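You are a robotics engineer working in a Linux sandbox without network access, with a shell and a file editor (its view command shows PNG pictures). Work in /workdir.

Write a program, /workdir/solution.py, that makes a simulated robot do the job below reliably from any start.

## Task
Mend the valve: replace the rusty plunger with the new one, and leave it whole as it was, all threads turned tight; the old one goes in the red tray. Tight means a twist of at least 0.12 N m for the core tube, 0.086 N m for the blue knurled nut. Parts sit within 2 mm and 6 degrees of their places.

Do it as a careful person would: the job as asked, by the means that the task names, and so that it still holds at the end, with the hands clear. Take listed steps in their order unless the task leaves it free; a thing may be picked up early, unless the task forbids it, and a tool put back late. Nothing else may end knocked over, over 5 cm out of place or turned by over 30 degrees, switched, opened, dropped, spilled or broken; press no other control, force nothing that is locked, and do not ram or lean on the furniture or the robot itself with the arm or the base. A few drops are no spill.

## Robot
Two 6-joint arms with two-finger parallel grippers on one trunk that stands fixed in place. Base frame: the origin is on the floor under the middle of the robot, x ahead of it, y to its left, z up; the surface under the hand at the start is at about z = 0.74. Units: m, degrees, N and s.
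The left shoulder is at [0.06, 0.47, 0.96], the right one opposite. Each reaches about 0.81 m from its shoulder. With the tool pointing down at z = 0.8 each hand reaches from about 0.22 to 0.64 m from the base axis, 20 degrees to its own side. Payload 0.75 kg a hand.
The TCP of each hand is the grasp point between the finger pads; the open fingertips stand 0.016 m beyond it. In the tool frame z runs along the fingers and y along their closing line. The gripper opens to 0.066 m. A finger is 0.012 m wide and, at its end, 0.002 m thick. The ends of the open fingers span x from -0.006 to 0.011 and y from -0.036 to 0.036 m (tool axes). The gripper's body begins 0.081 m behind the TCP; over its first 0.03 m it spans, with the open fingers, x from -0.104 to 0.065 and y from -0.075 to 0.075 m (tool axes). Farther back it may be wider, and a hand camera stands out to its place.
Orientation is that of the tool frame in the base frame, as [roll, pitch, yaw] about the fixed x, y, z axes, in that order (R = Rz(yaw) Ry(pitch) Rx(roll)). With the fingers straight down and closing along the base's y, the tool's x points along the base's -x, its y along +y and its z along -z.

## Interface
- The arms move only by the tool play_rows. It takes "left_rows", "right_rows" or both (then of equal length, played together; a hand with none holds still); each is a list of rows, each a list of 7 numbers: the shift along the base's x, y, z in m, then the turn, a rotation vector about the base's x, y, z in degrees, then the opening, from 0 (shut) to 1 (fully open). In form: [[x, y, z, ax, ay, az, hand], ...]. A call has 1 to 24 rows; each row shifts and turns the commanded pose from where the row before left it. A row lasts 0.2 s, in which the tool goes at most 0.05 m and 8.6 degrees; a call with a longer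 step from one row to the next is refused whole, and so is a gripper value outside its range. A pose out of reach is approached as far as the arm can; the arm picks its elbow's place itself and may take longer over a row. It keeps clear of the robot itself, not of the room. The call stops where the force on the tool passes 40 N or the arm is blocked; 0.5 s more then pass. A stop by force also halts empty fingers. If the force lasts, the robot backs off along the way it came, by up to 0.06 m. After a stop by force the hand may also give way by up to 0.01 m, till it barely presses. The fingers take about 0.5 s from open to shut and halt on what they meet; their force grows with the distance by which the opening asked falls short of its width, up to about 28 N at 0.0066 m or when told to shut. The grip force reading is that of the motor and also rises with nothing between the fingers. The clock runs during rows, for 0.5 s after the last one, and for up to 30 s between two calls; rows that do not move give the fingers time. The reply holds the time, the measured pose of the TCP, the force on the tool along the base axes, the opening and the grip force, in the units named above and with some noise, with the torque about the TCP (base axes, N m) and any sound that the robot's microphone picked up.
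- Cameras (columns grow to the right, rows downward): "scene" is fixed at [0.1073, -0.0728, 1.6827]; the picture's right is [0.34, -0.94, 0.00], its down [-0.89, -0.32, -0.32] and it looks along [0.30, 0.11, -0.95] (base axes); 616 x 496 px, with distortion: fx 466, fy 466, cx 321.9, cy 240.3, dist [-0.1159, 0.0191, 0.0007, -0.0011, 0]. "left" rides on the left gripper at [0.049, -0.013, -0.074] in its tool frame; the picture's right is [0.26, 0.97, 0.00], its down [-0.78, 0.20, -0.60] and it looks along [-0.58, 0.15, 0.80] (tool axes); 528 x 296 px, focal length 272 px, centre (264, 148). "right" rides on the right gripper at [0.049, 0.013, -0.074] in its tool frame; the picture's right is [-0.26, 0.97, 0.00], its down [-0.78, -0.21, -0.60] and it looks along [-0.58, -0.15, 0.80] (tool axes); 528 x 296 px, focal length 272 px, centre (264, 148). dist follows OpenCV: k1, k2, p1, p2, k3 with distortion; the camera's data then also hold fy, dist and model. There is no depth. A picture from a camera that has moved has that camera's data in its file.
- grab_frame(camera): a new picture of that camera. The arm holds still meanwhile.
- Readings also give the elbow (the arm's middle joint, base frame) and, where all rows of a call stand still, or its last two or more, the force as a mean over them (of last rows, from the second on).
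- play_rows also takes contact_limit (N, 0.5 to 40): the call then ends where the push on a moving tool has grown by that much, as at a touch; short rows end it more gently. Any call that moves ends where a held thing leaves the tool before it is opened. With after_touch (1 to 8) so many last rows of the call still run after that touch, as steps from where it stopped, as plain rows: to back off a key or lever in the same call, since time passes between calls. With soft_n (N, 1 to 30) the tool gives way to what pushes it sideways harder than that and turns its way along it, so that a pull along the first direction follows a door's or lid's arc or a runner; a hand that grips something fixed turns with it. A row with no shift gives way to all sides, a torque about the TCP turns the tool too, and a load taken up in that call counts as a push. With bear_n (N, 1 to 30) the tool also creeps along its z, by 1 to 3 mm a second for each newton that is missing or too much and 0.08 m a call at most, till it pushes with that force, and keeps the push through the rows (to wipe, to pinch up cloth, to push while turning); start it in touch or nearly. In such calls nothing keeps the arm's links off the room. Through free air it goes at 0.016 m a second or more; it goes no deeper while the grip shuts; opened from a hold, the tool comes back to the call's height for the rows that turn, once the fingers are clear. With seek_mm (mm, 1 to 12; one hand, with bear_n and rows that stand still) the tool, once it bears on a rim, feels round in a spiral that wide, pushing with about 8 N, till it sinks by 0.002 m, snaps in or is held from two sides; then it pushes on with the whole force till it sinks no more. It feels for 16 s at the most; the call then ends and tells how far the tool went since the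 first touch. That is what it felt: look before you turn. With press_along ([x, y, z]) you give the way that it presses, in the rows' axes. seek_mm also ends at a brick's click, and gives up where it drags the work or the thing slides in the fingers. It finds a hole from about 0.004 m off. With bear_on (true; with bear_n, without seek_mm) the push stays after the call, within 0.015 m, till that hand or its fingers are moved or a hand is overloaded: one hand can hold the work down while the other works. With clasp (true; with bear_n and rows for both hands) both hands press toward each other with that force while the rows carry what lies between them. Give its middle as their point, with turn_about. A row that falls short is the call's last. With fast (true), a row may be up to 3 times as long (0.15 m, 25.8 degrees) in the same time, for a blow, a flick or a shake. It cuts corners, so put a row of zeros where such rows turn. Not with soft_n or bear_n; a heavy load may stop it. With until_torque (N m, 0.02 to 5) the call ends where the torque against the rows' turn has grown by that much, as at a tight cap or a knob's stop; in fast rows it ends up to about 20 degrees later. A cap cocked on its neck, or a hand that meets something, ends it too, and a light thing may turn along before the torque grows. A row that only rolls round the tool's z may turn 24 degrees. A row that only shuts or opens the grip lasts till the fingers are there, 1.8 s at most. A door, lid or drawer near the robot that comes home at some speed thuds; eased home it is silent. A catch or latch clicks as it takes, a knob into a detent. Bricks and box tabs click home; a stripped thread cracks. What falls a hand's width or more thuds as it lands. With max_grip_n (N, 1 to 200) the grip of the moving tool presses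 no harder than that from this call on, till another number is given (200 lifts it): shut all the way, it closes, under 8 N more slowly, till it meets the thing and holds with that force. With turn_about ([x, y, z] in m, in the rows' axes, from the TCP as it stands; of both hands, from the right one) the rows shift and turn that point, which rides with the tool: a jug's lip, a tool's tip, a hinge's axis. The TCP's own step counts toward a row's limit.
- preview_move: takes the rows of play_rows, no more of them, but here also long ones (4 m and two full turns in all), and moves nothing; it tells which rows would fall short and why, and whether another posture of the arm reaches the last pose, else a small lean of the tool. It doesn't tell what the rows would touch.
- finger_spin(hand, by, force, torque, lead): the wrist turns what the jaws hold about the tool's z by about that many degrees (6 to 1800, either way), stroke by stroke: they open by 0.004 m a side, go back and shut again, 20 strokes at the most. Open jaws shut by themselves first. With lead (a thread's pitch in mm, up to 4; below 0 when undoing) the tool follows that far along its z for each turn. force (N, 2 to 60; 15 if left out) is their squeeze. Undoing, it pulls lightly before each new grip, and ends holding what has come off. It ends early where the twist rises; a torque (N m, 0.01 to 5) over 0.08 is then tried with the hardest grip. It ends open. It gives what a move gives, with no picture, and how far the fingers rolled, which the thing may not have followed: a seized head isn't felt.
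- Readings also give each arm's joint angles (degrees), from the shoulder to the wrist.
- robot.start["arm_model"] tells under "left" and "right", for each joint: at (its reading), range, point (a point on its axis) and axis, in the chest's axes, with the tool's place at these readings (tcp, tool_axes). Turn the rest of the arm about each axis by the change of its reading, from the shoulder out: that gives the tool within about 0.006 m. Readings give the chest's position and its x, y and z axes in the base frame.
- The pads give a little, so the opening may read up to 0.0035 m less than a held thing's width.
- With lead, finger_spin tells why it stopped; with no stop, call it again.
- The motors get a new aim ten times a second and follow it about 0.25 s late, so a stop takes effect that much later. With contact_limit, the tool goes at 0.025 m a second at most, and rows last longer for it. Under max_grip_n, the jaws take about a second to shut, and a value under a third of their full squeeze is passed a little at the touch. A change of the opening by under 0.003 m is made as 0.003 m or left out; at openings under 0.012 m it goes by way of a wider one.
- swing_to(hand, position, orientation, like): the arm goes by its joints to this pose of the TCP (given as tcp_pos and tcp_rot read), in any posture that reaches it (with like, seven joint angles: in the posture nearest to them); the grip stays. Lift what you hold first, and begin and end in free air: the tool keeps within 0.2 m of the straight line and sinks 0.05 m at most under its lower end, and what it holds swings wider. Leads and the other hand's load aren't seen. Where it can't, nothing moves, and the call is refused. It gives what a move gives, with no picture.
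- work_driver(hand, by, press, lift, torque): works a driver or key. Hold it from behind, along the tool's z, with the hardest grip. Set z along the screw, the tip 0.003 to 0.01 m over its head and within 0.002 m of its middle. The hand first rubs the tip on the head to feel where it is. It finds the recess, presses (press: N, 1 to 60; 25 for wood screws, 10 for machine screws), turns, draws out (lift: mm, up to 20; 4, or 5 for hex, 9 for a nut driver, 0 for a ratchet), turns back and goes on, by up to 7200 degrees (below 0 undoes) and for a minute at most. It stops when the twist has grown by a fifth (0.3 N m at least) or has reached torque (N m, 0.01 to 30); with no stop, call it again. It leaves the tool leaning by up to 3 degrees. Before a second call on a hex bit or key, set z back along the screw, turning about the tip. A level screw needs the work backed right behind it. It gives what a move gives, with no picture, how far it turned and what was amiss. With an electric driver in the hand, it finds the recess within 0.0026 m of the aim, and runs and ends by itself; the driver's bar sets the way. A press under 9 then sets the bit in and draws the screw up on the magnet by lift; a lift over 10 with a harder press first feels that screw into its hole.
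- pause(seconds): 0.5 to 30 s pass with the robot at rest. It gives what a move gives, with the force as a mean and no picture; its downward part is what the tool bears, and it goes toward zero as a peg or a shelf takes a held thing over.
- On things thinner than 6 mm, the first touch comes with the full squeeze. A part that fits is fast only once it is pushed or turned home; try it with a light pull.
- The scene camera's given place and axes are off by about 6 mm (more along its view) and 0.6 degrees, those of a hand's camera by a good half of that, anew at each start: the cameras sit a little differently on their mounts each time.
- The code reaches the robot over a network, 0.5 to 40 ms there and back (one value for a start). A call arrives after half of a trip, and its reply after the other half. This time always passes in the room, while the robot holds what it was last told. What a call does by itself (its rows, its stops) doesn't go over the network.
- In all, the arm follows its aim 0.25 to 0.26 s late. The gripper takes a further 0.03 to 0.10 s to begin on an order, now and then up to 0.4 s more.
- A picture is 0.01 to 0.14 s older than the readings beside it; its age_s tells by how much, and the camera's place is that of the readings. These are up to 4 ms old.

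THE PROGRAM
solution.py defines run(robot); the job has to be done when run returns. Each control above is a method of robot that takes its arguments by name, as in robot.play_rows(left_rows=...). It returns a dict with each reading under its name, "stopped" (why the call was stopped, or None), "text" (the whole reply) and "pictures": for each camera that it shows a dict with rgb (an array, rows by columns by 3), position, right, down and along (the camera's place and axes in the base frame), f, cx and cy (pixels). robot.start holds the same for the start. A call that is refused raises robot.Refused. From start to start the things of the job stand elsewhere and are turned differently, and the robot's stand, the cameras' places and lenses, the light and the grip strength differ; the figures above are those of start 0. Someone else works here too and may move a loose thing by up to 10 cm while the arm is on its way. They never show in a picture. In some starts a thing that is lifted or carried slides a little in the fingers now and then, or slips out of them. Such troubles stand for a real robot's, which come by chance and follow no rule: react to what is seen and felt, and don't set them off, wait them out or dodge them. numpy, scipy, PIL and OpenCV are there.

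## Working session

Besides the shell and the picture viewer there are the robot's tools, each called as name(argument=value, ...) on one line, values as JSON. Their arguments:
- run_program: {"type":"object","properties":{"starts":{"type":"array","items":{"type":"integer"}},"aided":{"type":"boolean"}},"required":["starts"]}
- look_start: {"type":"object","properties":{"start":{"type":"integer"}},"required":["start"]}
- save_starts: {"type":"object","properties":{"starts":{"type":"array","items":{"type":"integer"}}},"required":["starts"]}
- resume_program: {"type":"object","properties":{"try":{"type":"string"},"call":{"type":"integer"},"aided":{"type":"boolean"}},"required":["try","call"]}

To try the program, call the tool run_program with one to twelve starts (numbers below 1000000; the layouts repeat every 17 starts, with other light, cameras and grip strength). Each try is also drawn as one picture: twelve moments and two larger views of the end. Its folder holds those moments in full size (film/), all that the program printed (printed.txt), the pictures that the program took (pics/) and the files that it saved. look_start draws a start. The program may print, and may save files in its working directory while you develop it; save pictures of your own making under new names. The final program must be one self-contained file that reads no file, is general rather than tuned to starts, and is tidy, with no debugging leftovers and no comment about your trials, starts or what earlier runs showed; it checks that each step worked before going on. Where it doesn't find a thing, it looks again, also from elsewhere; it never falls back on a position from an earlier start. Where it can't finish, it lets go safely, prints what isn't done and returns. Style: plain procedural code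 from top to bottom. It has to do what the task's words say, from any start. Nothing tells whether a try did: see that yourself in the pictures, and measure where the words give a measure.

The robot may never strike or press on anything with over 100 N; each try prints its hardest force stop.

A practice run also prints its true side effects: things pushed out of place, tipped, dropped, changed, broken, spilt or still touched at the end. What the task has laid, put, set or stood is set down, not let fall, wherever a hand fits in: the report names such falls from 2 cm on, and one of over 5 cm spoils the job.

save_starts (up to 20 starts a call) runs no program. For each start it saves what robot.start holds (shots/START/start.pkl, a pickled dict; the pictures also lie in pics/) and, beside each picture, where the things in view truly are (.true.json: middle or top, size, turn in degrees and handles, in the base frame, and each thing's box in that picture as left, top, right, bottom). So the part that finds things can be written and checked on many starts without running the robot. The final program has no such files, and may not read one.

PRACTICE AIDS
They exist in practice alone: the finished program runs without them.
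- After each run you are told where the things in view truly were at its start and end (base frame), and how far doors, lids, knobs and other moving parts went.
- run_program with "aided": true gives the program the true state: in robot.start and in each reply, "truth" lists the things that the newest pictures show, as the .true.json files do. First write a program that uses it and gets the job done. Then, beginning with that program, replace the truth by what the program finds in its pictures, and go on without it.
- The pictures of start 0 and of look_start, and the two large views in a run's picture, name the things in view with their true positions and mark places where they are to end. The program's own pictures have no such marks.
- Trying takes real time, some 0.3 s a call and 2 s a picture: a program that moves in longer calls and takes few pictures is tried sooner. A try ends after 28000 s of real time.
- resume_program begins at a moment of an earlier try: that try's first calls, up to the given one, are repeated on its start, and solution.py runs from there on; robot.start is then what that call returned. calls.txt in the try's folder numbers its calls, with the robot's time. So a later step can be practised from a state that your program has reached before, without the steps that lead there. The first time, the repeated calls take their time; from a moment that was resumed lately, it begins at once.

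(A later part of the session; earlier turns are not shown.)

run_program(starts=[0], aided=true)

```text
start 0: the program ran to its end; ended at 38 s after 39 calls; force stops 0; side effects: none; picture: runs/002_start0/film.png
truly, at the start (base frame, m): new plunger middle [0.305, -0.085, 0.763], turned 8.0 degrees; black coil middle [0.425, 0.101, 0.834], turned -90.0 degrees; core tube middle [0.425, 0.105, 0.83], turned -90.0 degrees; blue knurled nut middle [0.425, 0.105, 0.86], turned -90.0 degrees; reject tray top [0.524, 0.091, 0.744], turned 9.0 degrees; plunger holder middle [0.395, -0.085, 0.75], turned -90.0 degrees; red tray middle [0.524, 0.091, 0.752], turned 9.0 degrees; red lead middle [0.333, -0.361, 0.745]; blue lead middle [0.363, -0.373, 0.746]; blue plug middle [0.386, -0.423, 0.747], turned -90.0 degrees; valve leaflet middle [0.727, 0.028, 0.873], turned -96.0 degrees
truly, at the end (base frame, m): new plunger middle [0.305, -0.085, 0.763], turned 8.0 degrees; black coil middle [0.425, 0.101, 0.834], turned -90.0 degrees; core tube middle [0.425, 0.105, 0.83], turned -90.0 degrees; blue knurled nut middle [0.425, 0.105, 0.86], turned -90.0 degrees; reject tray top [0.524, 0.091, 0.744], turned 9.0 degrees; plunger holder middle [0.395, -0.085, 0.75], turned -90.0 degrees; red tray middle [0.524, 0.091, 0.752], turned 9.0 degrees; red lead middle [0.333, -0.361, 0.745]; blue lead middle [0.363, -0.373, 0.746]; valve leaflet middle [0.727, 0.028, 0.873], turned -96.0 degrees; blue plug middle [0.386, -0.423, 0.747], turned -90.0 degrees; red plug middle [0.386, -0.469, 0.747], turned -90.0 degrees
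1.0, 0.0], [0.0, 0.0, 1.0]]
dict_keys(['stopped', 'text', 't', 'left_tcp_pos', 'left_tcp_rot', 'left_contact_force', 'left_torque', 'left_opening', 'left_grip_force', 'left_joint angles', 'left_elbow', 'right_tcp_pos', 'right_tcp_rot', 'right_contact_force', 'right_torque', 'right_opening', 'right_grip_force', 'right_joint angles', 'right_elbow', "right joints allow a turn about the tool's z of", 'chest position', 'chest axes', 'truth', 'pictures'])
go 0 7 [-2.7  2.8 -1.7] [ 0.4  0.2 -0.2] None [-4.4, 5.7, -1.5] [] 0.75
go 1 1 [ 0.4 -0.5 -0.8] [ 0.3  0.1 -0.1] None [-5.1, 5.2, -1.8] [] 0.31
taken dict_keys(['stopped', 'text', 'taken', 'truth', 'pictures'])
go 0 2 [ 1.4 -1.2  6.2] [-0.5 -0.6 -0. ] None [0.5, 0.4, 1.5] [] 0.39
go 1 1 [-0.5  0.2 -2. ] [-0.3 -0.2  0.1] None [-0.9, 0.4, 1.9] [] 0.34
go 0 13 [-3.6  1.2 -2.5] [0.5 1.2 0.4] None [-2.9, 2.4, -0.3] [] 1.19
go 1 1 [ 0.  -0.3 -1.6] [ 0.2  0.3 -0.1] None [-1.7, 2.5, 0.1] [] 0.3
go 0 13 [ 4.8  1.3 -5.3] [2.6 0.1 0. ] None [3.6, -5.4, -1.0] [] 1.22
go 1 1 [0.2 0.1 0.2] [ 0.2 -0.2  0.2] None [4.0, -5.4, -0.9] [] 0.32
go 0 3 [ 0.9 -0.2 11.8] [-1.1 -0.8 -0.1] None [0.9, 0.5, 1.6] [] 0.46
go 1 1 [-2.2  2.6 -3.6] [0.3 0.6 0.1] None [-2.3, 3.4, 1.5] [] 0.58
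go 0 4 [ -3.4  -3.6 -13.2] [ 1.2  0.9 -0.3] None [1.0, -0.9, -2.1] [] 0.53
go 1 1 [-0.9 -2.9  0. ] [-0.  0. -0.] None [0.7, -1.7, -2.5] [] 0.31
go 0 6 [2.8 0.8 5.9] [-1.3 -0.1  0.1] None [-7.0, 6.1, -1.9] [] 0.66
go 1 1 [4.3 3.7 2.2] [-0.3 -0.5  0. ] None [-1.4, 1.4, 0.5] [] 0.33
go 0 5 [  1.4 113.9  -5.1] [ 0.5  0.4 -0.5] None [-0.3, -0.4, 0.0] [] 0.32
go 1 4 [  1.9 113.3   1.2] [-0.  -0.3 -0.5] None [-2.7, 3.9, -0.1] [] 0.31
go 0 9 [-0.3 -6.   0.3] [ 0.  -0.3  0.6] None [4.2, -3.4, 0.6] [] 0.98
go 1 1 [-0.8  0.5  0. ] [-0.   0.2  0.1] None [4.2, -3.2, 0.4] [] 0.3
go 0 9 [-4.2 -7.7  0.2] [-0.4 -0.2  0.3] None [-3.3, -5.7, 0.1] [] 0.95
go 1 1 [0.9 0.6 0. ] [-0.  -0.5 -0.1] None [-3.1, -5.0, -0.3] [] 0.67
go 0 3 [6.2 3.  4.3] [ 0.7 -0.3 -0.1] None [0.2, 0.5, 2.3] [] 0.47
go 1 1 [ 0.1  0.2 -0.6] [ 0.2 -0.  -0.1] None [0.8, 1.0, 1.3] [] 0.32
go 0 3 [ -3.8  -5.9 -14.5] [-1.7  1.1  0. ] None [0.2, 0.0, -3.0] [] 0.45
go 1 1 [0.7 0.4 0.5] [-0.4  0.1 -0.1] None [1.0, -0.3, -3.4] [] 0.35
go 0 4 [-4.2  1.3 10.3] [ 1.1 -0.6 -0.1] None [-3.5, -5.3, 1.4] [] 0.53
go 1 1 [-0.6  3.3 -0.4] [0.3 0.2 0.5] None [-5.0, -4.6, 0.4] [] 0.61
go 0 6 [  2.6   0.6 -13.6] [-1.2  1.1  0.3] None [0.6, -0.4, -2.7] [] 0.77
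go 1 1 [4.1 1.7 4. ] [ 0.5 -0.5 -0.1] None [6.2, 6.2, 0.4] [] 0.33
```

```bash
cd /workdir; ls -R runs/002_start0 | head -80; head -c 3500 runs/002_start0/printed.txt; head -5 runs/002_start0/calls.txt
```

```text
runs/002_start0:
calls.txt
film
film.png
pics
printed.txt
solution.py

runs/002_start0/film:
00_0s.png
01_5s.png
02_5s.png
03_11s.png
04_16s.png
05_16s.png
06_21s.png
07_21s.png
08_28s.png
09_34s.png
10_34s.png
11_38s.png

runs/002_start0/pics:
000_left.json
000_left.png
000_right.json
000_right.png
000_scene.json
000_scene.png
006_left.json
006_left.png
009_left.json
009_left.png
013_left.json
013_left.png
019_left.json
019_left.png
025_left.json
025_left.png
028_left.json
028_left.png
034_right.json
034_right.png
037_right.json
037_right.png
043_right.json
043_right.png
/workdir/runs/002_start0 ['.link', 'solution.py', 'printed.txt', 'pics'] ['Refused', 'start']
[{'name': 'new plunger', 'centre': [0.305, -0.085, 0.763], 'size': [0.014, 0.014, 0.046], 'yaw': 8.0, 'tilt': 0, 'foot_top_z': [0.74, 0.786]}, {'name': 'black coil', 'centre': [0.425, 0.101, 0.834], 'size': [0.047, 0.038, 0.039], 'yaw': -90.0, 'tilt': 0, 'foot_top_z': [0.814, 0.853]}, {'name': 'core tube', 'centre': [0.425, 0.105, 0.83], 'size': [0.036, 0.042, 0.067], 'yaw': -90.0, 'tilt': 0, 'foot_top_z': [0.796, 0.863]}, {'name': 'blue knurled nut', 'centre': [0.425, 0.105, 0.86], 'size': [0.028, 0.028, 0.013], 'yaw': -90.0, 'tilt': 0, 'foot_top_z': [0.853, 0.866]}, {'name': 'reject tray', 'top': [0.524, 0.091, 0.744], 'size': [0.094, 0.07], 'yaw': 9.0}, {'name': 'plunger holder', 'centre': [0.395, -0.085, 0.75], 'size': [0.048, 0.048, 0.02], 'yaw': -90.0, 'tilt': 0, 'foot_top_z': [0.74, 0.76]}, {'name': 'red tray', 'centre': [0.524, 0.091, 0.752], 'size': [0.1, 0.076, 0.024], 'yaw': 9.0, 'tilt':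 0, 'foot_top_z': [0.74, 0.764]}, {'name': 'red lead', 'centre': [0.333, -0.361, 0.745], 'corners': [[0.36, -0.469, 0.747], [0.474, -0.301, 0.762], [0.329, -0.302, 0.742], [0.263, -0.401, 0.742]], 'top_z': 0.763}, {'name': 'blue lead', 'centre': [0.363, -0.373, 0.746], 'corners': [[0.309, -0.414, 0.742], [0.474, -0.353, 0.762], [0.474, -0.353, 0.762], [0.311, -0.362, 0.742]], 'top_z': 0.763}, {'name': 'blue plug', 'centre': [0.386, -0.423, 0.747], 'size': [0.015, 0.015, 0.057], 'yaw': -90.0, 'tilt': 90, 'foot_top_z': [0.74, 0.755]}, {'name': 'valve leaflet', 'centre': [0.727, 0.028, 0.873], 'size': [0.42, 0.193, 0.265], 'yaw': -96.0, 'tilt': 0, 'foot_top_z': [0.74, 1.005]}]
go 0 6 [1.3 2.9 3.9] [ 0.   0.4 -0.1] None [4.4, 4.3, 2.1] [] 0.71
go 1 1 [-1.6  0.3 -0.5] [0.3 0.  0. ] None [4.6, 3.3, 1.8] [] 0.3
t: 2.5
left_tcp_pos: [0.3955, 0.2778, 1.0561]
left_tcp_rot: [179.5, -0.9, 179.9]
left_contact_force: [2.0, -0.7, 0.7]
left_torque: [0.01, 0.11, -0.04]
left_opening: 0.066
left_grip_force: 0.0
left_joint angles: [29.8, 6.0, 0.0, 83.3, 0.1, 91.8, 29.6]
left_elbow: [0.1383, 0.4249, 1.2522]
right_tcp_pos: [0.3284, -0.2497, 1.0395]
right_tcp_rot: [179.7, 0.0, -180.0]
right_contact_force: [4.6, 3.3, 1.8]
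right_torque: [-0.02, 0.06, -0.06]
right_opening: 0.066
right_grip_force: 0.1
right_joint angles: [39.2, -2.3, 0.0, 96.6, 0.3, 85.5, 39.2]
right_elbow: [0.097, -0.4399, 1.262]
right joints allow a turn about the tool's z of: [130.0, -210.0]
chest position: [0.0, -0.0001, 0.9599]
chest axes: [[1.0, 0.0, 0.0], [0.0, 1.0, 0.0], [0.0, 0.0, 1.0]]
dict_keys(['stopped', 'text', 't', 'left_tcp_pos', 'left_tcp_rot', 'left_contact_force', 'left_torque', 'left_opening', 'left_grip_force', 'left_joint angles', 'left_elbow', 'right_tcp_pos', 'right_tcp_rot', 'right_contact_force', 'right_torque', 'right_opening', 'right_grip_force', 'right_joint angles', 'right_elbow', "right joints allow a turn about the tool's z of", 'chest position', 'chest axes', 'truth', 'pictures'])
go 0 7 [-2.7  2.8 -1.7] [ 0.4  0.2 -0.2] None [-4.4, 5.7, -1.5] [] 0.75
go 1 1 [ 0.4 -0.5 -0.8] [ 0.3  0.1 -0.1] None [-5.1, 5.2, -1.8] [] 0.31
taken dict_keys(['stopped', 'text', 'taken', 'truth', 'pictures'])
go 0 2 [ 1.4 -1.2  6.2] [-0.5 -0.6 -0. ] None [0.5, 0.4, 1.5] [] 0.39
go 1 1 [-0.5  0.2 -2. ] [-0.3 -0.2  0.1] None [-0.9, 0.4, 1.9] [] 0.34
go 0 13 [-3.6  1.2 -2.5] [0.5 1.2 0.4] None [-2.9, 2.4, -0.3] [] 1.19
go 1 1 [ 0.  -0.3 -1.6] [ 0.2  0.3 -0.1] None [-1.7, 2.5, 0.1] [] 0.3
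go 0 13 [ 4.8  1 1.7 s play_rows
2 2.5 s play_rows
3 4.4 s play_rows
4 5.1 s play_rows
5 5.2 s grab_frame
```

```bash
cd /workdir; cat > mont.py <<'E'
import sys
from PIL import Image, ImageDraw
def mont(files,out,cols=3,scale=1.0,rot=True,crop=None):
    ims=[]
    for f in files:
        im=Image.open(f).convert('RGB')
        if crop: im=im.crop(crop)
        if rot and 'scene' not in f and 'film' not in f: im=im.rotate(180)
        im=im.resize((int(im.width*scale),int(im.height*scale)),Image.LANCZOS)
        ImageDraw.Draw(im).text((3,3),f.split('/')[-1],fill=(255,255,0))
        ims.append(im)
    w=max(i.width for i in ims);h=max(i.height for i in ims)
    W=Image.new('RGB',(w*min(cols,len(ims)),h*((len(ims)+cols-1)//cols)))
    for k,i in enumerate(ims): W.paste(i,((k%cols)*w,(k//cols)*h))
    W.save(out)
if __name__=='__main__':
    import argparse
    a=argparse.ArgumentParser();a.add_argument('files',nargs='+');a.add_argument('-o',default='v/a.png');a.add_argument('-c',type=int,default=3);a.add_argument('-s',type=float,default=1);a.add_argument('-n',action='store_true');a.add_argument('--crop')
    x=a.parse_args(); mont(x.files,x.o,x.c,x.s,not x.n,tuple(map(int,x.crop.split(','))) if x.crop else None)
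E
python3 mont.py runs/002_start0/pics/0{06,09,13,19,25,28}_left.png runs/002_start0/pics/0{34,37,43}_right.png -s 1.2
```

```text
(no output)
```

View /workdir/v/a.png

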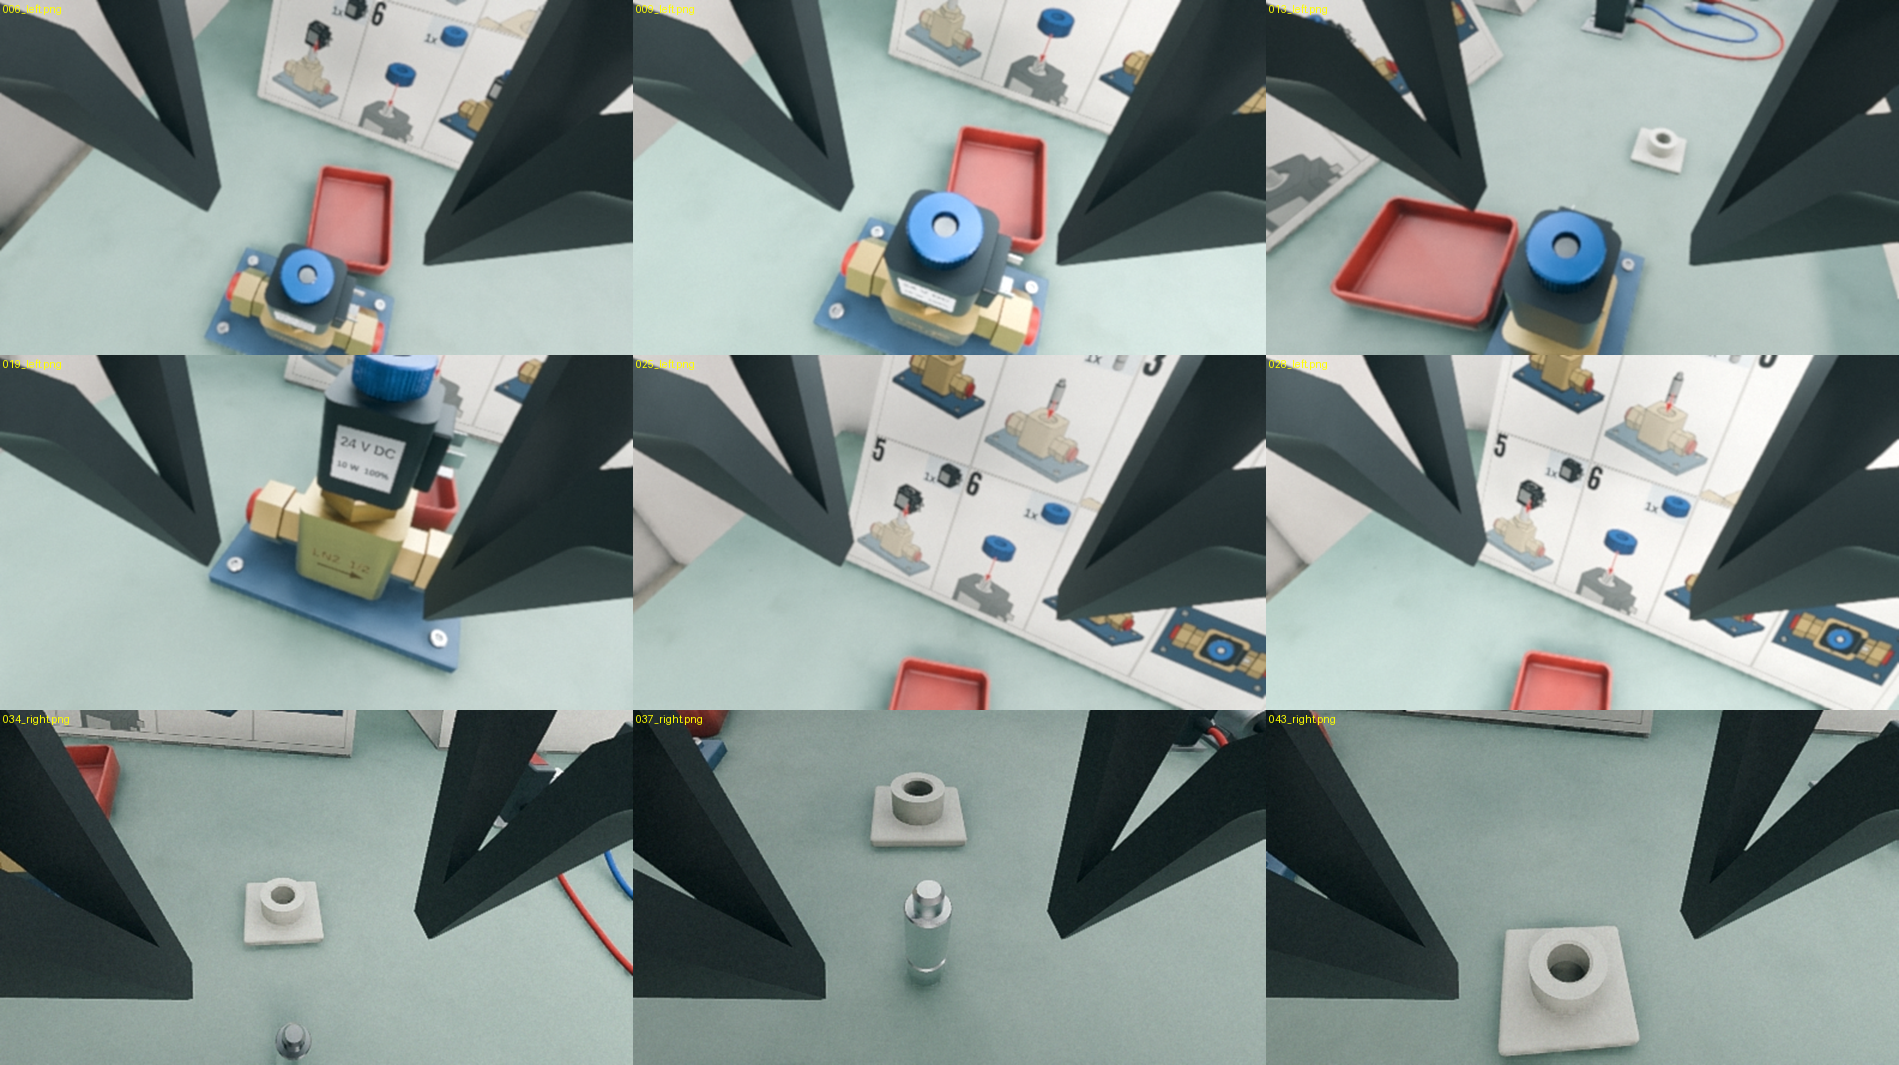

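```bash
cd /workdir; cat > dev.py <<'E'
import json, numpy as np, cv2
from PIL import Image
def load(f):
    c=json.load(open(f.replace('.png','.json')))
    for k in ['position','right','down','along']: c[k]=np.array(c[k])
    c['rgb']=np.array(Image.open(f).convert('RGB'))
    return c
def proj(c,P):
    P=np.atleast_2d(P)-c['position']
    z=P@c['along']
    return np.stack([c['f']*(P@c['right'])/z+c['cx'],c['f']*(P@c['down'])/z+c['cy']],-1)
E
python3 - <<'E'
from dev import *
import glob
for f in ['006_left','009_left','013_left','019_left']:
    c=load(f'runs/002_start0/pics/{f}.png')
    print(f,proj(c,[0.425,0.105,0.866]),c['position'])
E
python3 mont.py runs/002_start0/pics/0{09,19}_left.png -s 3 -n -c 1
```

```text
006_left [[264.26316857  49.10400296]] [0.3772 0.0915 1.0326]
009_left [[261.89816927  95.49727094]] [0.3758 0.0932 0.9708]
013_left [[263.60080736  94.1735055 ]] [0.4128 0.1534 0.9721]
019_left [[216.67254961 290.92732815]] [0.3031 0.0943 0.9008]
```

View /workdir/v/a.png

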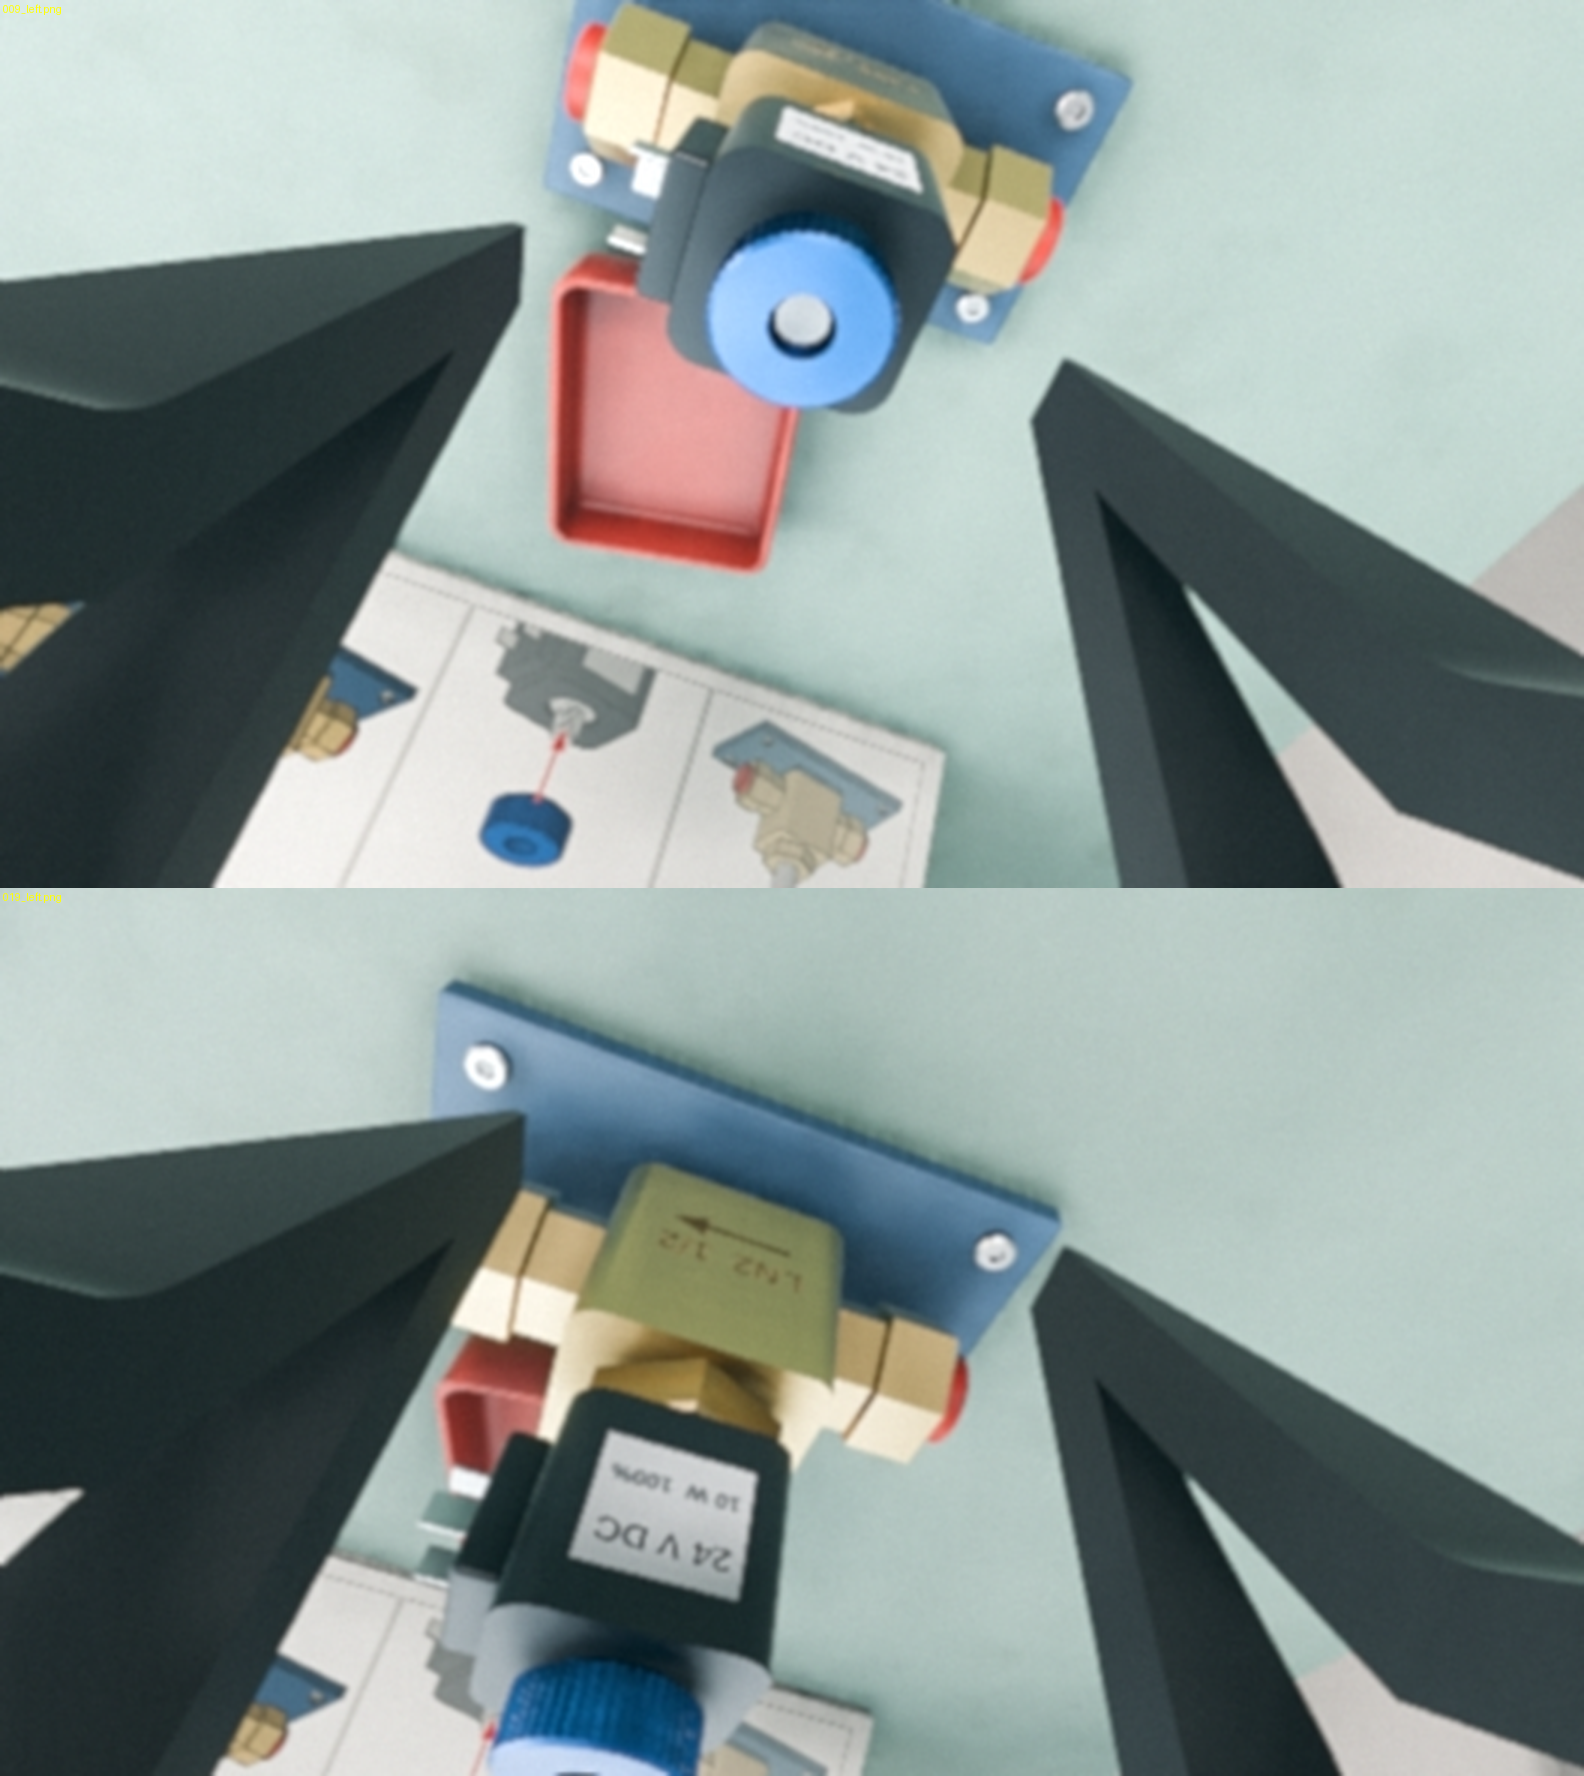

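```bash
cd /workdir; cat > solution.py <<'E'
import numpy as np, pickle, os, time
from scipy.spatial.transform import Rotation as Ro
def run(robot):
    st={'r':robot.start}; log=[]; mv=[]
    def pose(h):
        r=st['r']; return np.array(r[h+'_tcp_pos']), Ro.from_euler('xyz',r[h+'_tcp_rot'],degrees=True).as_matrix()
    cmd={h:pose(h) for h in ['left','right']}
    def go(h,p,R,op=1.0):
        p0,R0=cmd[h]
        d=np.array(p)-p0; w=Ro.from_matrix(R@R0.T).as_rotvec(degrees=True)
        n=int(max(1,np.ceil(np.linalg.norm(d)/0.03),np.ceil(np.linalg.norm(w)/7)))
        rows=[list(d/n)+list(w/n)+[op]]*n
        while rows:
            st['r']=robot.play_rows(**{h+'_rows':rows[:24]}); rows=rows[24:]
        cmd[h]=(np.array(p),R)
        p1,R1=pose(h)
        mv.append(dict(h=h,cmd=cmd[h],r={k:v for k,v in st['r'].items() if k not in('pictures','truth')}))
        print('go',n,np.round((p1-p)*1000,1),np.round(Ro.from_matrix(R1@R.T).as_rotvec(degrees=True),1),st['r']['stopped'],st['r'][h+'_contact_force'],st['r']['text'].split('\n')[0])
    def snap(h):
        r=robot.grab_frame(camera=h)
        log.append(dict(h=h,pic=r['pictures'][h],r={k:v for k,v in st['r'].items() if k not in('pictures','truth')}))
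    D=np.diag([-1.,1,-1])
    def ori(yaw=0,pitch=0,roll=0): return Ro.from_euler('xyz',[roll,pitch,yaw],degrees=True).as_matrix()@D
    T={t['name']:t for t in robot.start['truth']}
    V=np.array(T['core tube']['centre']); V[2]=0.80
    def view(h,yaw,pitch,dist,roll=0):
        R=ori(yaw,pitch,roll)
        cam=np.array([0.049,-0.013 if h=='left' else 0.013,-0.074]); al=np.array([-0.5,0.13 if h=='left' else -0.13,0.855])
        return V-R@(cam+al*dist),R
    go('right',[0.33,-0.25,1.04],ori())
    p,R=view('left',0,0,0.21)
    for d in [(0,0,.03),(0,0,-.02),(.03,0,0),(-.03,0,0),(0,.03,0),(0,-.03,0)]:
        go('left',p+d,R); go('left',p,R); snap('left')
    for a in [(10,0,0),(-10,0,0),(0,10,0),(0,-10,0),(0,0,10),(0,0,-10)]:
        go('left',p,ori(*a)); go('left',p,R); snap('left')
    for yaw,pitch,dist,roll in [(0,0,.17,0),(0,0,.26,0),(0,-15,.22,0),(0,15,.22,0),(-30,0,.21,0),(-30,-20,.23,0),(-60,0,.21,0),(-60,10,.21,10),(-90,0,.21,0),(-90,-15,.23,0),(-120,0,.21,0),(-150,0,0.21,0),(-45,0,.21,15),(-45,0,.21,-15),(30,0,.21,0),(60,0,0.21,0),(0,0,.21,0)]:
        go('left',*view('left',yaw,pitch,dist,roll)); snap('left')
    go('left',[0.33,0.35,1.04],ori())
    for yaw,pitch,dist,roll in [(50,-15,.25,0),(50,-25,.22,0),(30,-20,.27,0),(70,-20,.25,0),(90,-25,.26,0),(50,-5,.3,0),(50,-15,.25,15),(10,-20,.26,20)]:
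        go('right',*view('right',yaw,pitch,dist,roll)); snap('right')
    pickle.dump(dict(log=log,mv=mv,start={k:v for k,v in robot.start.items()},V=T['core tube']),open('log.pkl','wb'))
E
```

```text
(no output)
```

run_program(starts=[0,1,8], aided=true)

```text
start 0: the program ran to its end; ended at 69 s after 88 calls; force stops 0; side effects: none; picture: runs/003_start0/film.png
truly, at the start (base frame, m): new plunger middle [0.305, -0.085, 0.763], turned 8.0 degrees; black coil middle [0.425, 0.101, 0.834], turned -90.0 degrees; core tube middle [0.425, 0.105, 0.83], turned -90.0 degrees; blue knurled nut middle [0.425, 0.105, 0.86], turned -90.0 degrees; reject tray top [0.524, 0.091, 0.744], turned 9.0 degrees; plunger holder middle [0.395, -0.085, 0.75], turned -90.0 degrees; red tray middle [0.524, 0.091, 0.752], turned 9.0 degrees; red lead middle [0.333, -0.361, 0.745]; blue lead middle [0.363, -0.373, 0.746]; blue plug middle [0.386, -0.423, 0.747], turned -90.0 degrees; valve leaflet middle [0.727, 0.028, 0.873], turned -96.0 degrees
truly, at the end (base frame, m): black coil middle [0.425, 0.101, 0.834], turned -90.0 degrees; core tube middle [0.425, 0.105, 0.83], turned -90.0 degrees; blue knurled nut middle [0.425, 0.105, 0.86], turned -90.0 degrees; reject tray top [0.524, 0.091, 0.744], turned 9.0 degrees; plunger holder middle [0.395, -0.085, 0.75], turned -90.0 degrees; red tray middle [0.524, 0.091, 0.752], turned 9.0 degrees; valve leaflet middle [0.727, 0.028, 0.873], turned -96.0 degrees; red lead middle [0.333, -0.361, 0.745]
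 [-2.2  1.3 -9.7] [1.  0.  0.2] None [3.2, -4.2, -1.9] t: 15.9
go 2 [-2.4  1.5 -9.6] [ 1.1  0.1 -0.8] None [3.7, -3.2, -0.7] t: 16.9
go 2 [-3.6  3.1 -1.4] [ 0.6 -0.8  0.1] None [-3.4, 4.1, -0.6] t: 17.8
go 2 [-1.3  2.4 -8.8] [ 0.8  0.4 -0. ] None [5.1, -4.6, 0.4] t: 18.8
go 2 [-0.4  3.  -9.1] [ 1.2  0.3 -0.3] None [4.7, -4.6, -1.4] t: 19.8
go 2 [-3.   2.9 -0.8] [ 0.6 -0.5 -0.2] None [-3.7, 3.9, 0.5] t: 20.8
go 2 [-1.2  4.5 -1. ] [ 0.2 -0.2  0. ] None [-3.1, 5.5, -0.5] t: 21.7
go 2 [-2.5  1.1 -9.4] [1.3 0.1 0.1] None [4.1, -5.3, -0.9] t: 22.6
go 2 [-3.3  0.6 -9.2] [1.4 0.  0.2] None [4.2, -5.6, -1.7] t: 23.6
go 2 [-1.8  5.2 -0.5] [ 0.2 -0.2 -0.1] None [-3.2, 4.3, 0.4] t: 24.5
go 2 [-4.   2.4  1.5] [ 0.3 -0.3  0.1] None [-1.7, 1.5, 1.1] t: 25.5
go 3 [ -1.6   2.5 -13.2] [ 1.6  0.6 -0.2] None [0.6, -0.7, -1.8] t: 26.6
go 3 [ 1.3  2.3 -6.6] [ 1.4  0.1 -0.2] None [3.4, -5.5, -0.8] t: 28.0
go 5 [-1.9  1.9 -1.7] [ 0.6 -0.5  0.2] None [-4.7, 4.2, -0.9] t: 29.6
go 5 [ 0.7  3.9 -9. ] [0.3 0.9 0.8] None [4.3, -4.9, -0.8] t: 31.2
go 3 [ 0.4  3.3 -4.6] [ 0.5  0.6 -0.1] None [2.4, -3.5, -0.1] t: 32.4
go 6 [-5.4  1.2 -2. ] [-0.4  0.6  0.2] None [-3.6, 2.1, -0.3] t: 34.2
go 3 [-2.   3.5 -1.2] [-0.5  1.1 -0.2] None [-3.1, 4.9, 0.1] t: 35.3
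go 5 [-2.5 -0.1 -8.9] [0.5 1.8 0.1] None [4.8, -3.6, -0.9] t: 36.9
go 3 [-3.2 -0.1 -6.4] [ 0.4  1.8 -0.1] None [4.1, -2.6, -1.5] t: 38.0
go 5 [-3.7  4.2 -1.6] [-0.1  2.2  0.8] None [-3.7, 4.6, -0.7] t: 39.6
go 5 [-3.7  1.8 -2.5] [0.8 2.4 0.5] None [-0.9, 2.1, 0.4] t: 41.4
go 16 [-1.6  2.7 -6.3] [ 0.4  1.  -0.5] None [0.2, -0.1, -1.2] t: 45.1
go 5 [-4.   0.9 -2.7] [0.1 0.4 0.2] None [-4.7, 2.6, -0.2] t: 46.7
go 11 [-2.1  3.8 -3.9] [ 0.9 -0.6 -0.1] None [-4.3, 6.1, -1.0] t: 49.6
go 5 [-6.2 -0.5 -4.2] [ 1.6 -0.2 -0.9] None [-5.4, 6.6, -1.3] t: 51.2
go 9 [ -2.    1.9 -11. ] [ 1.3 -0.1  0.6] None [4.8, -5.4, 0.1] t: 53.6
go 10 [-0.4 -1.7 -1.1] [ 0.2 -0.4  0.2] None [3.4, -1.5, 1.2] t: 56.1
go 11 [-1.4 -5.7  0.4] [-0.2  1.2 -0.2] None [-2.8, -6.3, -1.8] t: 58.9
go 2 [  0.5  -4.5 -12.2] [-1.3  1.4  0.3] None [4.3, 5.9, -2.4] t: 59.8
go 3 [-1.5 -3.8  0.3] [0.1 0.4 0.7] None [-1.9, -7.6, -0.3] t: 61.0
go 6 [-1.8 -0.7 -8.6] [-0.5  1.9  0.1] None [3.0, 4.3, -0.4] t: 62.7
go 3 [-2.5 -3.4 -3.4] [-0.4  1.8 -0.1] None [-1.7, -1.0, -0.5] t: 63.9
go 7 [-0.9 -3.3 -0.8] [0.3 1.2 0.5] None [-5.0, -9.2, -3.5] t: 65.9
go 3 [ -1.1  -1.  -11.7] [-1.   1.9 -0. ] None [5.9, 7.2, -1.0] t: 67.1
go 6 [  2.3  -2.9 -10. ] [-0.5  0.2  0.2] None [4.2, 6.9, -1.7] t: 69.1

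start 1: the program ran to its end; ended at 67 s after 88 calls; force stops 0; side effects: none; picture: runs/003_start1/film.png
truly, at the start (base frame, m): new plunger middle [0.475, 0.166, 0.763], turned -125.0 degrees; black coil middle [0.375, 0.151, 0.834], turned -90.0 degrees; core tube middle [0.375, 0.155, 0.83], turned -90.0 degrees; blue knurled nut middle [0.375, 0.155, 0.86], turned -90.0 degrees; reject tray top [0.449, 0.016, 0.744], turned -129.0 degrees; plunger holder middle [0.345, -0.035, 0.75], turned -90.0 degrees; red tray middle [0.449, 0.016, 0.752], turned -129.0 degrees; red lead middle [0.283, -0.311, 0.745]; blue lead middle [0.313, -0.323, 0.746]
truly, at the end (base frame, m): new plunger middle [0.475, 0.166, 0.763], turned -125.0 degrees; black coil middle [0.375, 0.151, 0.834], turned -90.0 degrees; core tube middle [0.375, 0.155, 0.83], turned -90.0 degrees; blue knurled nut middle [0.375, 0.155, 0.86], turned -90.0 degrees; reject tray top [0.449, 0.016, 0.744], turned -129.0 degrees; plunger holder middle [0.345, -0.035, 0.75], turned -90.0 degrees; red tray middle [0.449, 0.016, 0.752], turned -129.0 degrees; valve leaflet middle [0.673, 0.138, 0.873], turned -94.0 degrees; red lead middle [0.283, -0.311, 0.745]; blue lead middle [0.313, -0.323, 0.746]
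, -0.8] t: 14.4
go 2 [-1.4  1.4 -7.6] [1.1 0.3 0.3] None [2.7, -3.3, -0.6] t: 15.3
go 2 [-1.4  1.4 -7.4] [ 1.   0.4 -0.5] None [3.5, -4.4, -0.9] t: 16.2
go 2 [-2.9  3.  -2.6] [ 0.7 -0.4  0.2] None [-4.3, 3.3, 0.7] t: 17.2
go 2 [ 0.   1.8 -7.9] [0.8 0.7 0.2] None [3.4, -4.1, -0.3] t: 18.1
go 2 [ 0.2  1.7 -7.5] [1.1 0.7 0.2] None [3.6, -4.5, -1.2] t: 19.0
go 2 [-3.1  4.  -2.9] [ 0.5 -0.3  0. ] None [-2.4, 3.7, -1.1] t: 19.9
go 2 [-1.1  4.8 -3.3] [ 0.1 -0.1 -0.3] None [-3.0, 5.3, -0.6] t: 20.8
go 2 [-1.5  1.6 -7.6] [1.3 0.  0.3] None [2.7, -4.9, -1.0] t: 21.8
go 2 [-1.3  1.1 -7.8] [1.4 0.2 0.2] None [3.8, -4.7, -0.2] t: 22.7
go 2 [-0.9  5.  -2.8] [ 0.5 -0.1  0.2] None [-2.4, 3.8, -0.5] t: 23.6
go 2 [-3.7 -0.8  1.3] [ 0.1 -0.5  0.3] None [1.2, -0.2, 2.1] t: 24.5
go 3 [ -2.1   5.9 -11.5] [1.5 0.4 0.1] None [-0.4, 0.4, -3.1] t: 25.6
go 3 [-0.   2.5 -4.8] [0.8 0.2 0.2] None [2.5, -4.8, -0.8] t: 26.8
go 5 [-2.4  4.1 -2.7] [ 0.9 -0.3  0.4] None [-3.5, 4.2, -0.5] t: 28.3
go 5 [ 0.1  2.1 -6.1] [0.5 0.6 0.8] None [3.3, -4.4, -1.0] t: 29.8
go 3 [ 0.7  1.5 -3.3] [0.4 0.7 0.2] None [3.1, -2.6, -0.5] t: 30.9
go 6 [-2.9  3.3 -3. ] [-0.2  0.7  0.1] None [-4.2, 3.0, 0.2] t: 32.9
go 3 [-1.6  4.2 -1.8] [-0.4  0.8 -0.1] None [-1.6, 3.7, -0.2] t: 34.0
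go 5 [-1.7  0.1 -6.4] [0.4 1.5 0.2] None [4.2, -3.4, -0.3] t: 35.5
go 3 [-0.8  0.3 -5.5] [0.4 1.4 0. ] None [4.5, -2.8, -0.6] t: 36.6
go 5 [-3.6  3.9 -3.2] [-0.1  1.8  0.8] None [-4.5, 3.2, -0.5] t: 38.2
go 5 [-4.6  2.9 -3.3] [0.8 1.8 0.8] None [-4.3, 1.8, 0.7] t: 39.7
go 16 [-0.6  2.1 -4.4] [ 0.1  0.7 -0.1] None [1.7, -0.6, -0.8] t: 43.5
go 5 [-5.9  0.7 -3.7] [0.1 0.6 0.2] None [-3.2, 2.4, -0.4] t: 45.3
go 11 [-3.   3.9 -4.7] [ 0.8 -0.2 -0.2] None [-3.3, 4.3, -0.6] t: 48.1
go 5 [-5.   1.  -5.9] [ 1.3 -0.1 -0.8] None [-3.6, 4.5, -0.5] t: 49.6
go 9 [-0.2  2.  -9.1] [1.1 0.3 0.9] None [2.9, -5.1, -1.0] t: 51.9
go 9 [-3.2 -0.1 -8.2] [0.7 0.9 0.3] None [-0.6, -0.2, -2.9] t: 54.2
go 12 [-1.3 -6.   0.6] [ 0.2  1.3 -0.3] None [-2.7, -8.3, -1.7] t: 57.1
go 2 [  0.4  -6.5 -12.1] [-1.2  1.6  0.3] None [3.3, 8.3, -1.2] t: 58.1
go 3 [-1.8 -3.1 -1.1] [-0.2  0.5  0.7] None [-2.7, -8.6, -0.7] t: 59.2
go 6 [ -2.   -1.8 -12.1] [-0.9  1.9  0.3] None [3.7, 8.3, -1.1] t: 61.1
go 3 [ -2.3  -2.1 -10.5] [-1.2  2.5  0.3] None [3.2, 3.9, -0.9] t: 62.5
go 7 [ 4.6 -7.5 -4.5] [1.6 0.7 3.1] None [-1.9, -4.9, -0.7] t: 64.4
go 3 [  3.6  -6.1 -15.8] [0.8 0.3 2.4] None [4.2, 7.6, -1.6] t: 65.6
go 6 [  3.8  -8.3 -12.2] [ 0.2 -1.7  2.6] None [1.1, 0.9, 0.1] t: 67.4

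start 8: the program ran to its end; ended at 68 s after 88 calls; force stops 0; side effects: none; picture: runs/003_start8/film.png
truly, at the start (base frame, m): new plunger middle [0.434, 0.077, 0.763], turned 122.0 degrees; black coil middle [0.375, 0.151, 0.834], turned -90.0 degrees; core tube middle [0.375, 0.155, 0.83], turned -90.0 degrees; blue knurled nut middle [0.375, 0.155, 0.86], turned -90.0 degrees; reject tray top [0.465, -0.035, 0.744], turned -90.0 degrees; plunger holder middle [0.345, -0.035, 0.75], turned -90.0 degrees; red tray middle [0.465, -0.035, 0.752], turned -90.0 degrees; valve leaflet middle [0.707, 0.204, 0.873], turned -89.0 degrees; red lead middle [0.283, -0.311, 0.745]; blue lead middle [0.313, -0.323, 0.746]
truly, at the end (base frame, m): new plunger middle [0.434, 0.077, 0.763], turned 122.0 degrees; black coil middle [0.375, 0.151, 0.834], turned -90.0 degrees; core tube middle [0.375, 0.155, 0.83], turned -90.0 degrees; blue knurled nut middle [0.375, 0.155, 0.86], turned -90.0 degrees; reject tray top [0.465, -0.035, 0.744], turned -90.0 degrees; plunger holder middle [0.345, -0.035, 0.75], turned -90.0 degrees; red tray middle [0.465, -0.035, 0.752], turned -90.0 degrees; red lead middle [0.283, -0.311, 0.745]
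2 [-2.5  0.5 -4.7] [ 0.6  0.2 -0. ] None [1.8, -2.9, -0.9] t: 15.2
go 2 [-2.   1.  -4.6] [ 0.8 -0.  -0.9] None [3.2, -3.3, -0.4] t: 16.1
go 2 [-3.7  2.7 -0.3] [ 0.5 -0.4  0.2] None [-3.5, 5.0, -0.1] t: 17.1
go 2 [-0.2  1.4 -5.5] [ 0.5  0.5 -0. ] None [4.5, -3.7, -0.3] t: 18.0
go 2 [-0.6  1.5 -4.9] [ 0.7  0.5 -0.1] None [3.7, -6.2, -0.7] t: 18.9
go 2 [-3.8  4.6 -0.7] [ 0.5 -0.6  0.2] None [-4.2, 3.7, -0.3] t: 19.9
go 2 [-2.9  4.5 -0.9] [ 0.1 -0.2 -0.2] None [-3.8, 5.2, -0.2] t: 20.8
go 2 [-1.6  0.2 -5.2] [1.1 0.  0.1] None [2.4, -5.6, -1.0] t: 21.7
go 2 [-1.8  0.6 -4.6] [ 1.  -0.1  0.2] None [3.5, -3.7, -0.2] t: 22.7
go 2 [-1.4  5.1 -0.3] [ 0.3 -0.  -0. ] None [-3.1, 4.1, -1.3] t: 23.8
go 2 [-2.6 -0.4  3.9] [-0.2 -0.6  0.2] None [0.4, 0.2, 1.6] t: 24.8
go 3 [ -3.2   5.7 -10.2] [ 1.4  0.4 -0.1] None [0.3, 0.3, -2.4] t: 25.9
go 3 [ 0.2  2.  -3.1] [ 0.5 -0.2 -0.2] None [3.0, -4.1, 0.8] t: 27.2
go 5 [-2.5  3.  -1.6] [ 0.6 -0.4  0.4] None [-5.8, 4.8, -0.9] t: 28.8
go 5 [-1.   0.6 -2.8] [0.2 0.7 0.8] None [4.0, -3.8, 0.5] t: 30.3
go 3 [-0.9  0.7 -0.1] [ 0.2  0.3 -0.2] None [2.9, -3.3, -2.5] t: 31.5
go 6 [-4.4  2.6 -0.2] [-0.3  1.   0.3] None [-4.8, 2.8, -0.5] t: 33.2
go 3 [-2.5  3.4 -0.7] [-0.4  1.  -0. ] None [-2.7, 4.6, -0.1] t: 34.4
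go 5 [-1.4 -0.3 -4.2] [0.2 1.6 0.4] None [4.3, -3.9, 0.8] t: 35.9
go 3 [-1.2 -0.5 -2.6] [-0.   1.8 -0.3] None [4.9, -2.6, -1.7] t: 37.1
go 5 [-3.6  3.5 -0.9] [0.2 2.3 0.6] None [-4.1, 3.8, 0.6] t: 38.6
go 5 [-6.1  2.1 -2.2] [1.  2.4 0.2] None [-5.3, 2.7, -0.7] t: 40.2
go 16 [-1.7  0.7 -2.4] [-0.2  0.6 -0.5] None [1.7, -1.6, -1.1] t: 43.9
go 5 [-6.1  1.3 -1.5] [-0.   0.6  0.2] None [-3.4, 2.4, -0.8] t: 45.6
go 11 [-2.9  2.9 -2.2] [ 0.7 -0.3 -0.3] None [-2.9, 5.7, -0.3] t: 48.3
go 5 [-6.2  0.7 -2.6] [ 1.5 -0.2 -0.7] None [-4.3, 5.4, -0.9] t: 50.1
go 9 [-0.8 -0.2 -5.5] [0.7 0.2 0.6] None [3.8, -5.7, -0.4] t: 52.4
go 9 [-3.2 -2.9 -4.5] [0.3 0.7 0.1] None [-0.4, -0.3, -3.5] t: 54.8
go 12 [-1.8 -6.1 -0.3] [-0.   1.4 -0.1] None [-4.2, -8.8, -0.9] t: 57.7
go 2 [  0.6  -5.5 -12.7] [-1.4  1.5  0.5] None [3.7, 8.3, -2.2] t: 58.6
go 3 [-0.1 -5.  -0.9] [-0.2  0.6  0.5] None [-1.2, -10.5, -0.3] t: 59.9
go 6 [-1.9 -1.8 -9.6] [-0.8  2.  -0. ] None [4.8, 8.6, -0.1] t: 61.6
go 3 [-2.6 -1.  -7.7] [-1.1  2.2  0.3] None [4.2, 5.3, -0.9] t: 62.8
go 7 [ 5.1 -7.7 -7.4] [1.2 0.9 3.1] None [-0.8, -3.9, -0.4] t: 65.0
go 3 [  2.8  -8.7 -16.1] [0.7 0.4 2.5] None [4.9, 8.0, -0.8] t: 66.2
go 6 [  3.2  -9.7 -10.9] [ 0.2 -1.7  2.7] None [-0.5, -4.1, -1.3] t: 68.0
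```

```bash
cd /workdir; ls runs/003_start8/pics/*.png | wc -l; python3 mont.py $(ls runs/003_start8/pics/*_left.png | sed -n '2p;14p;17p;18p;20p;22p;24p;25p;29p') $(ls runs/003_start8/pics/*_right.png | sed -n '2p;3p;9p') -s 1.1
```

```text
40
```

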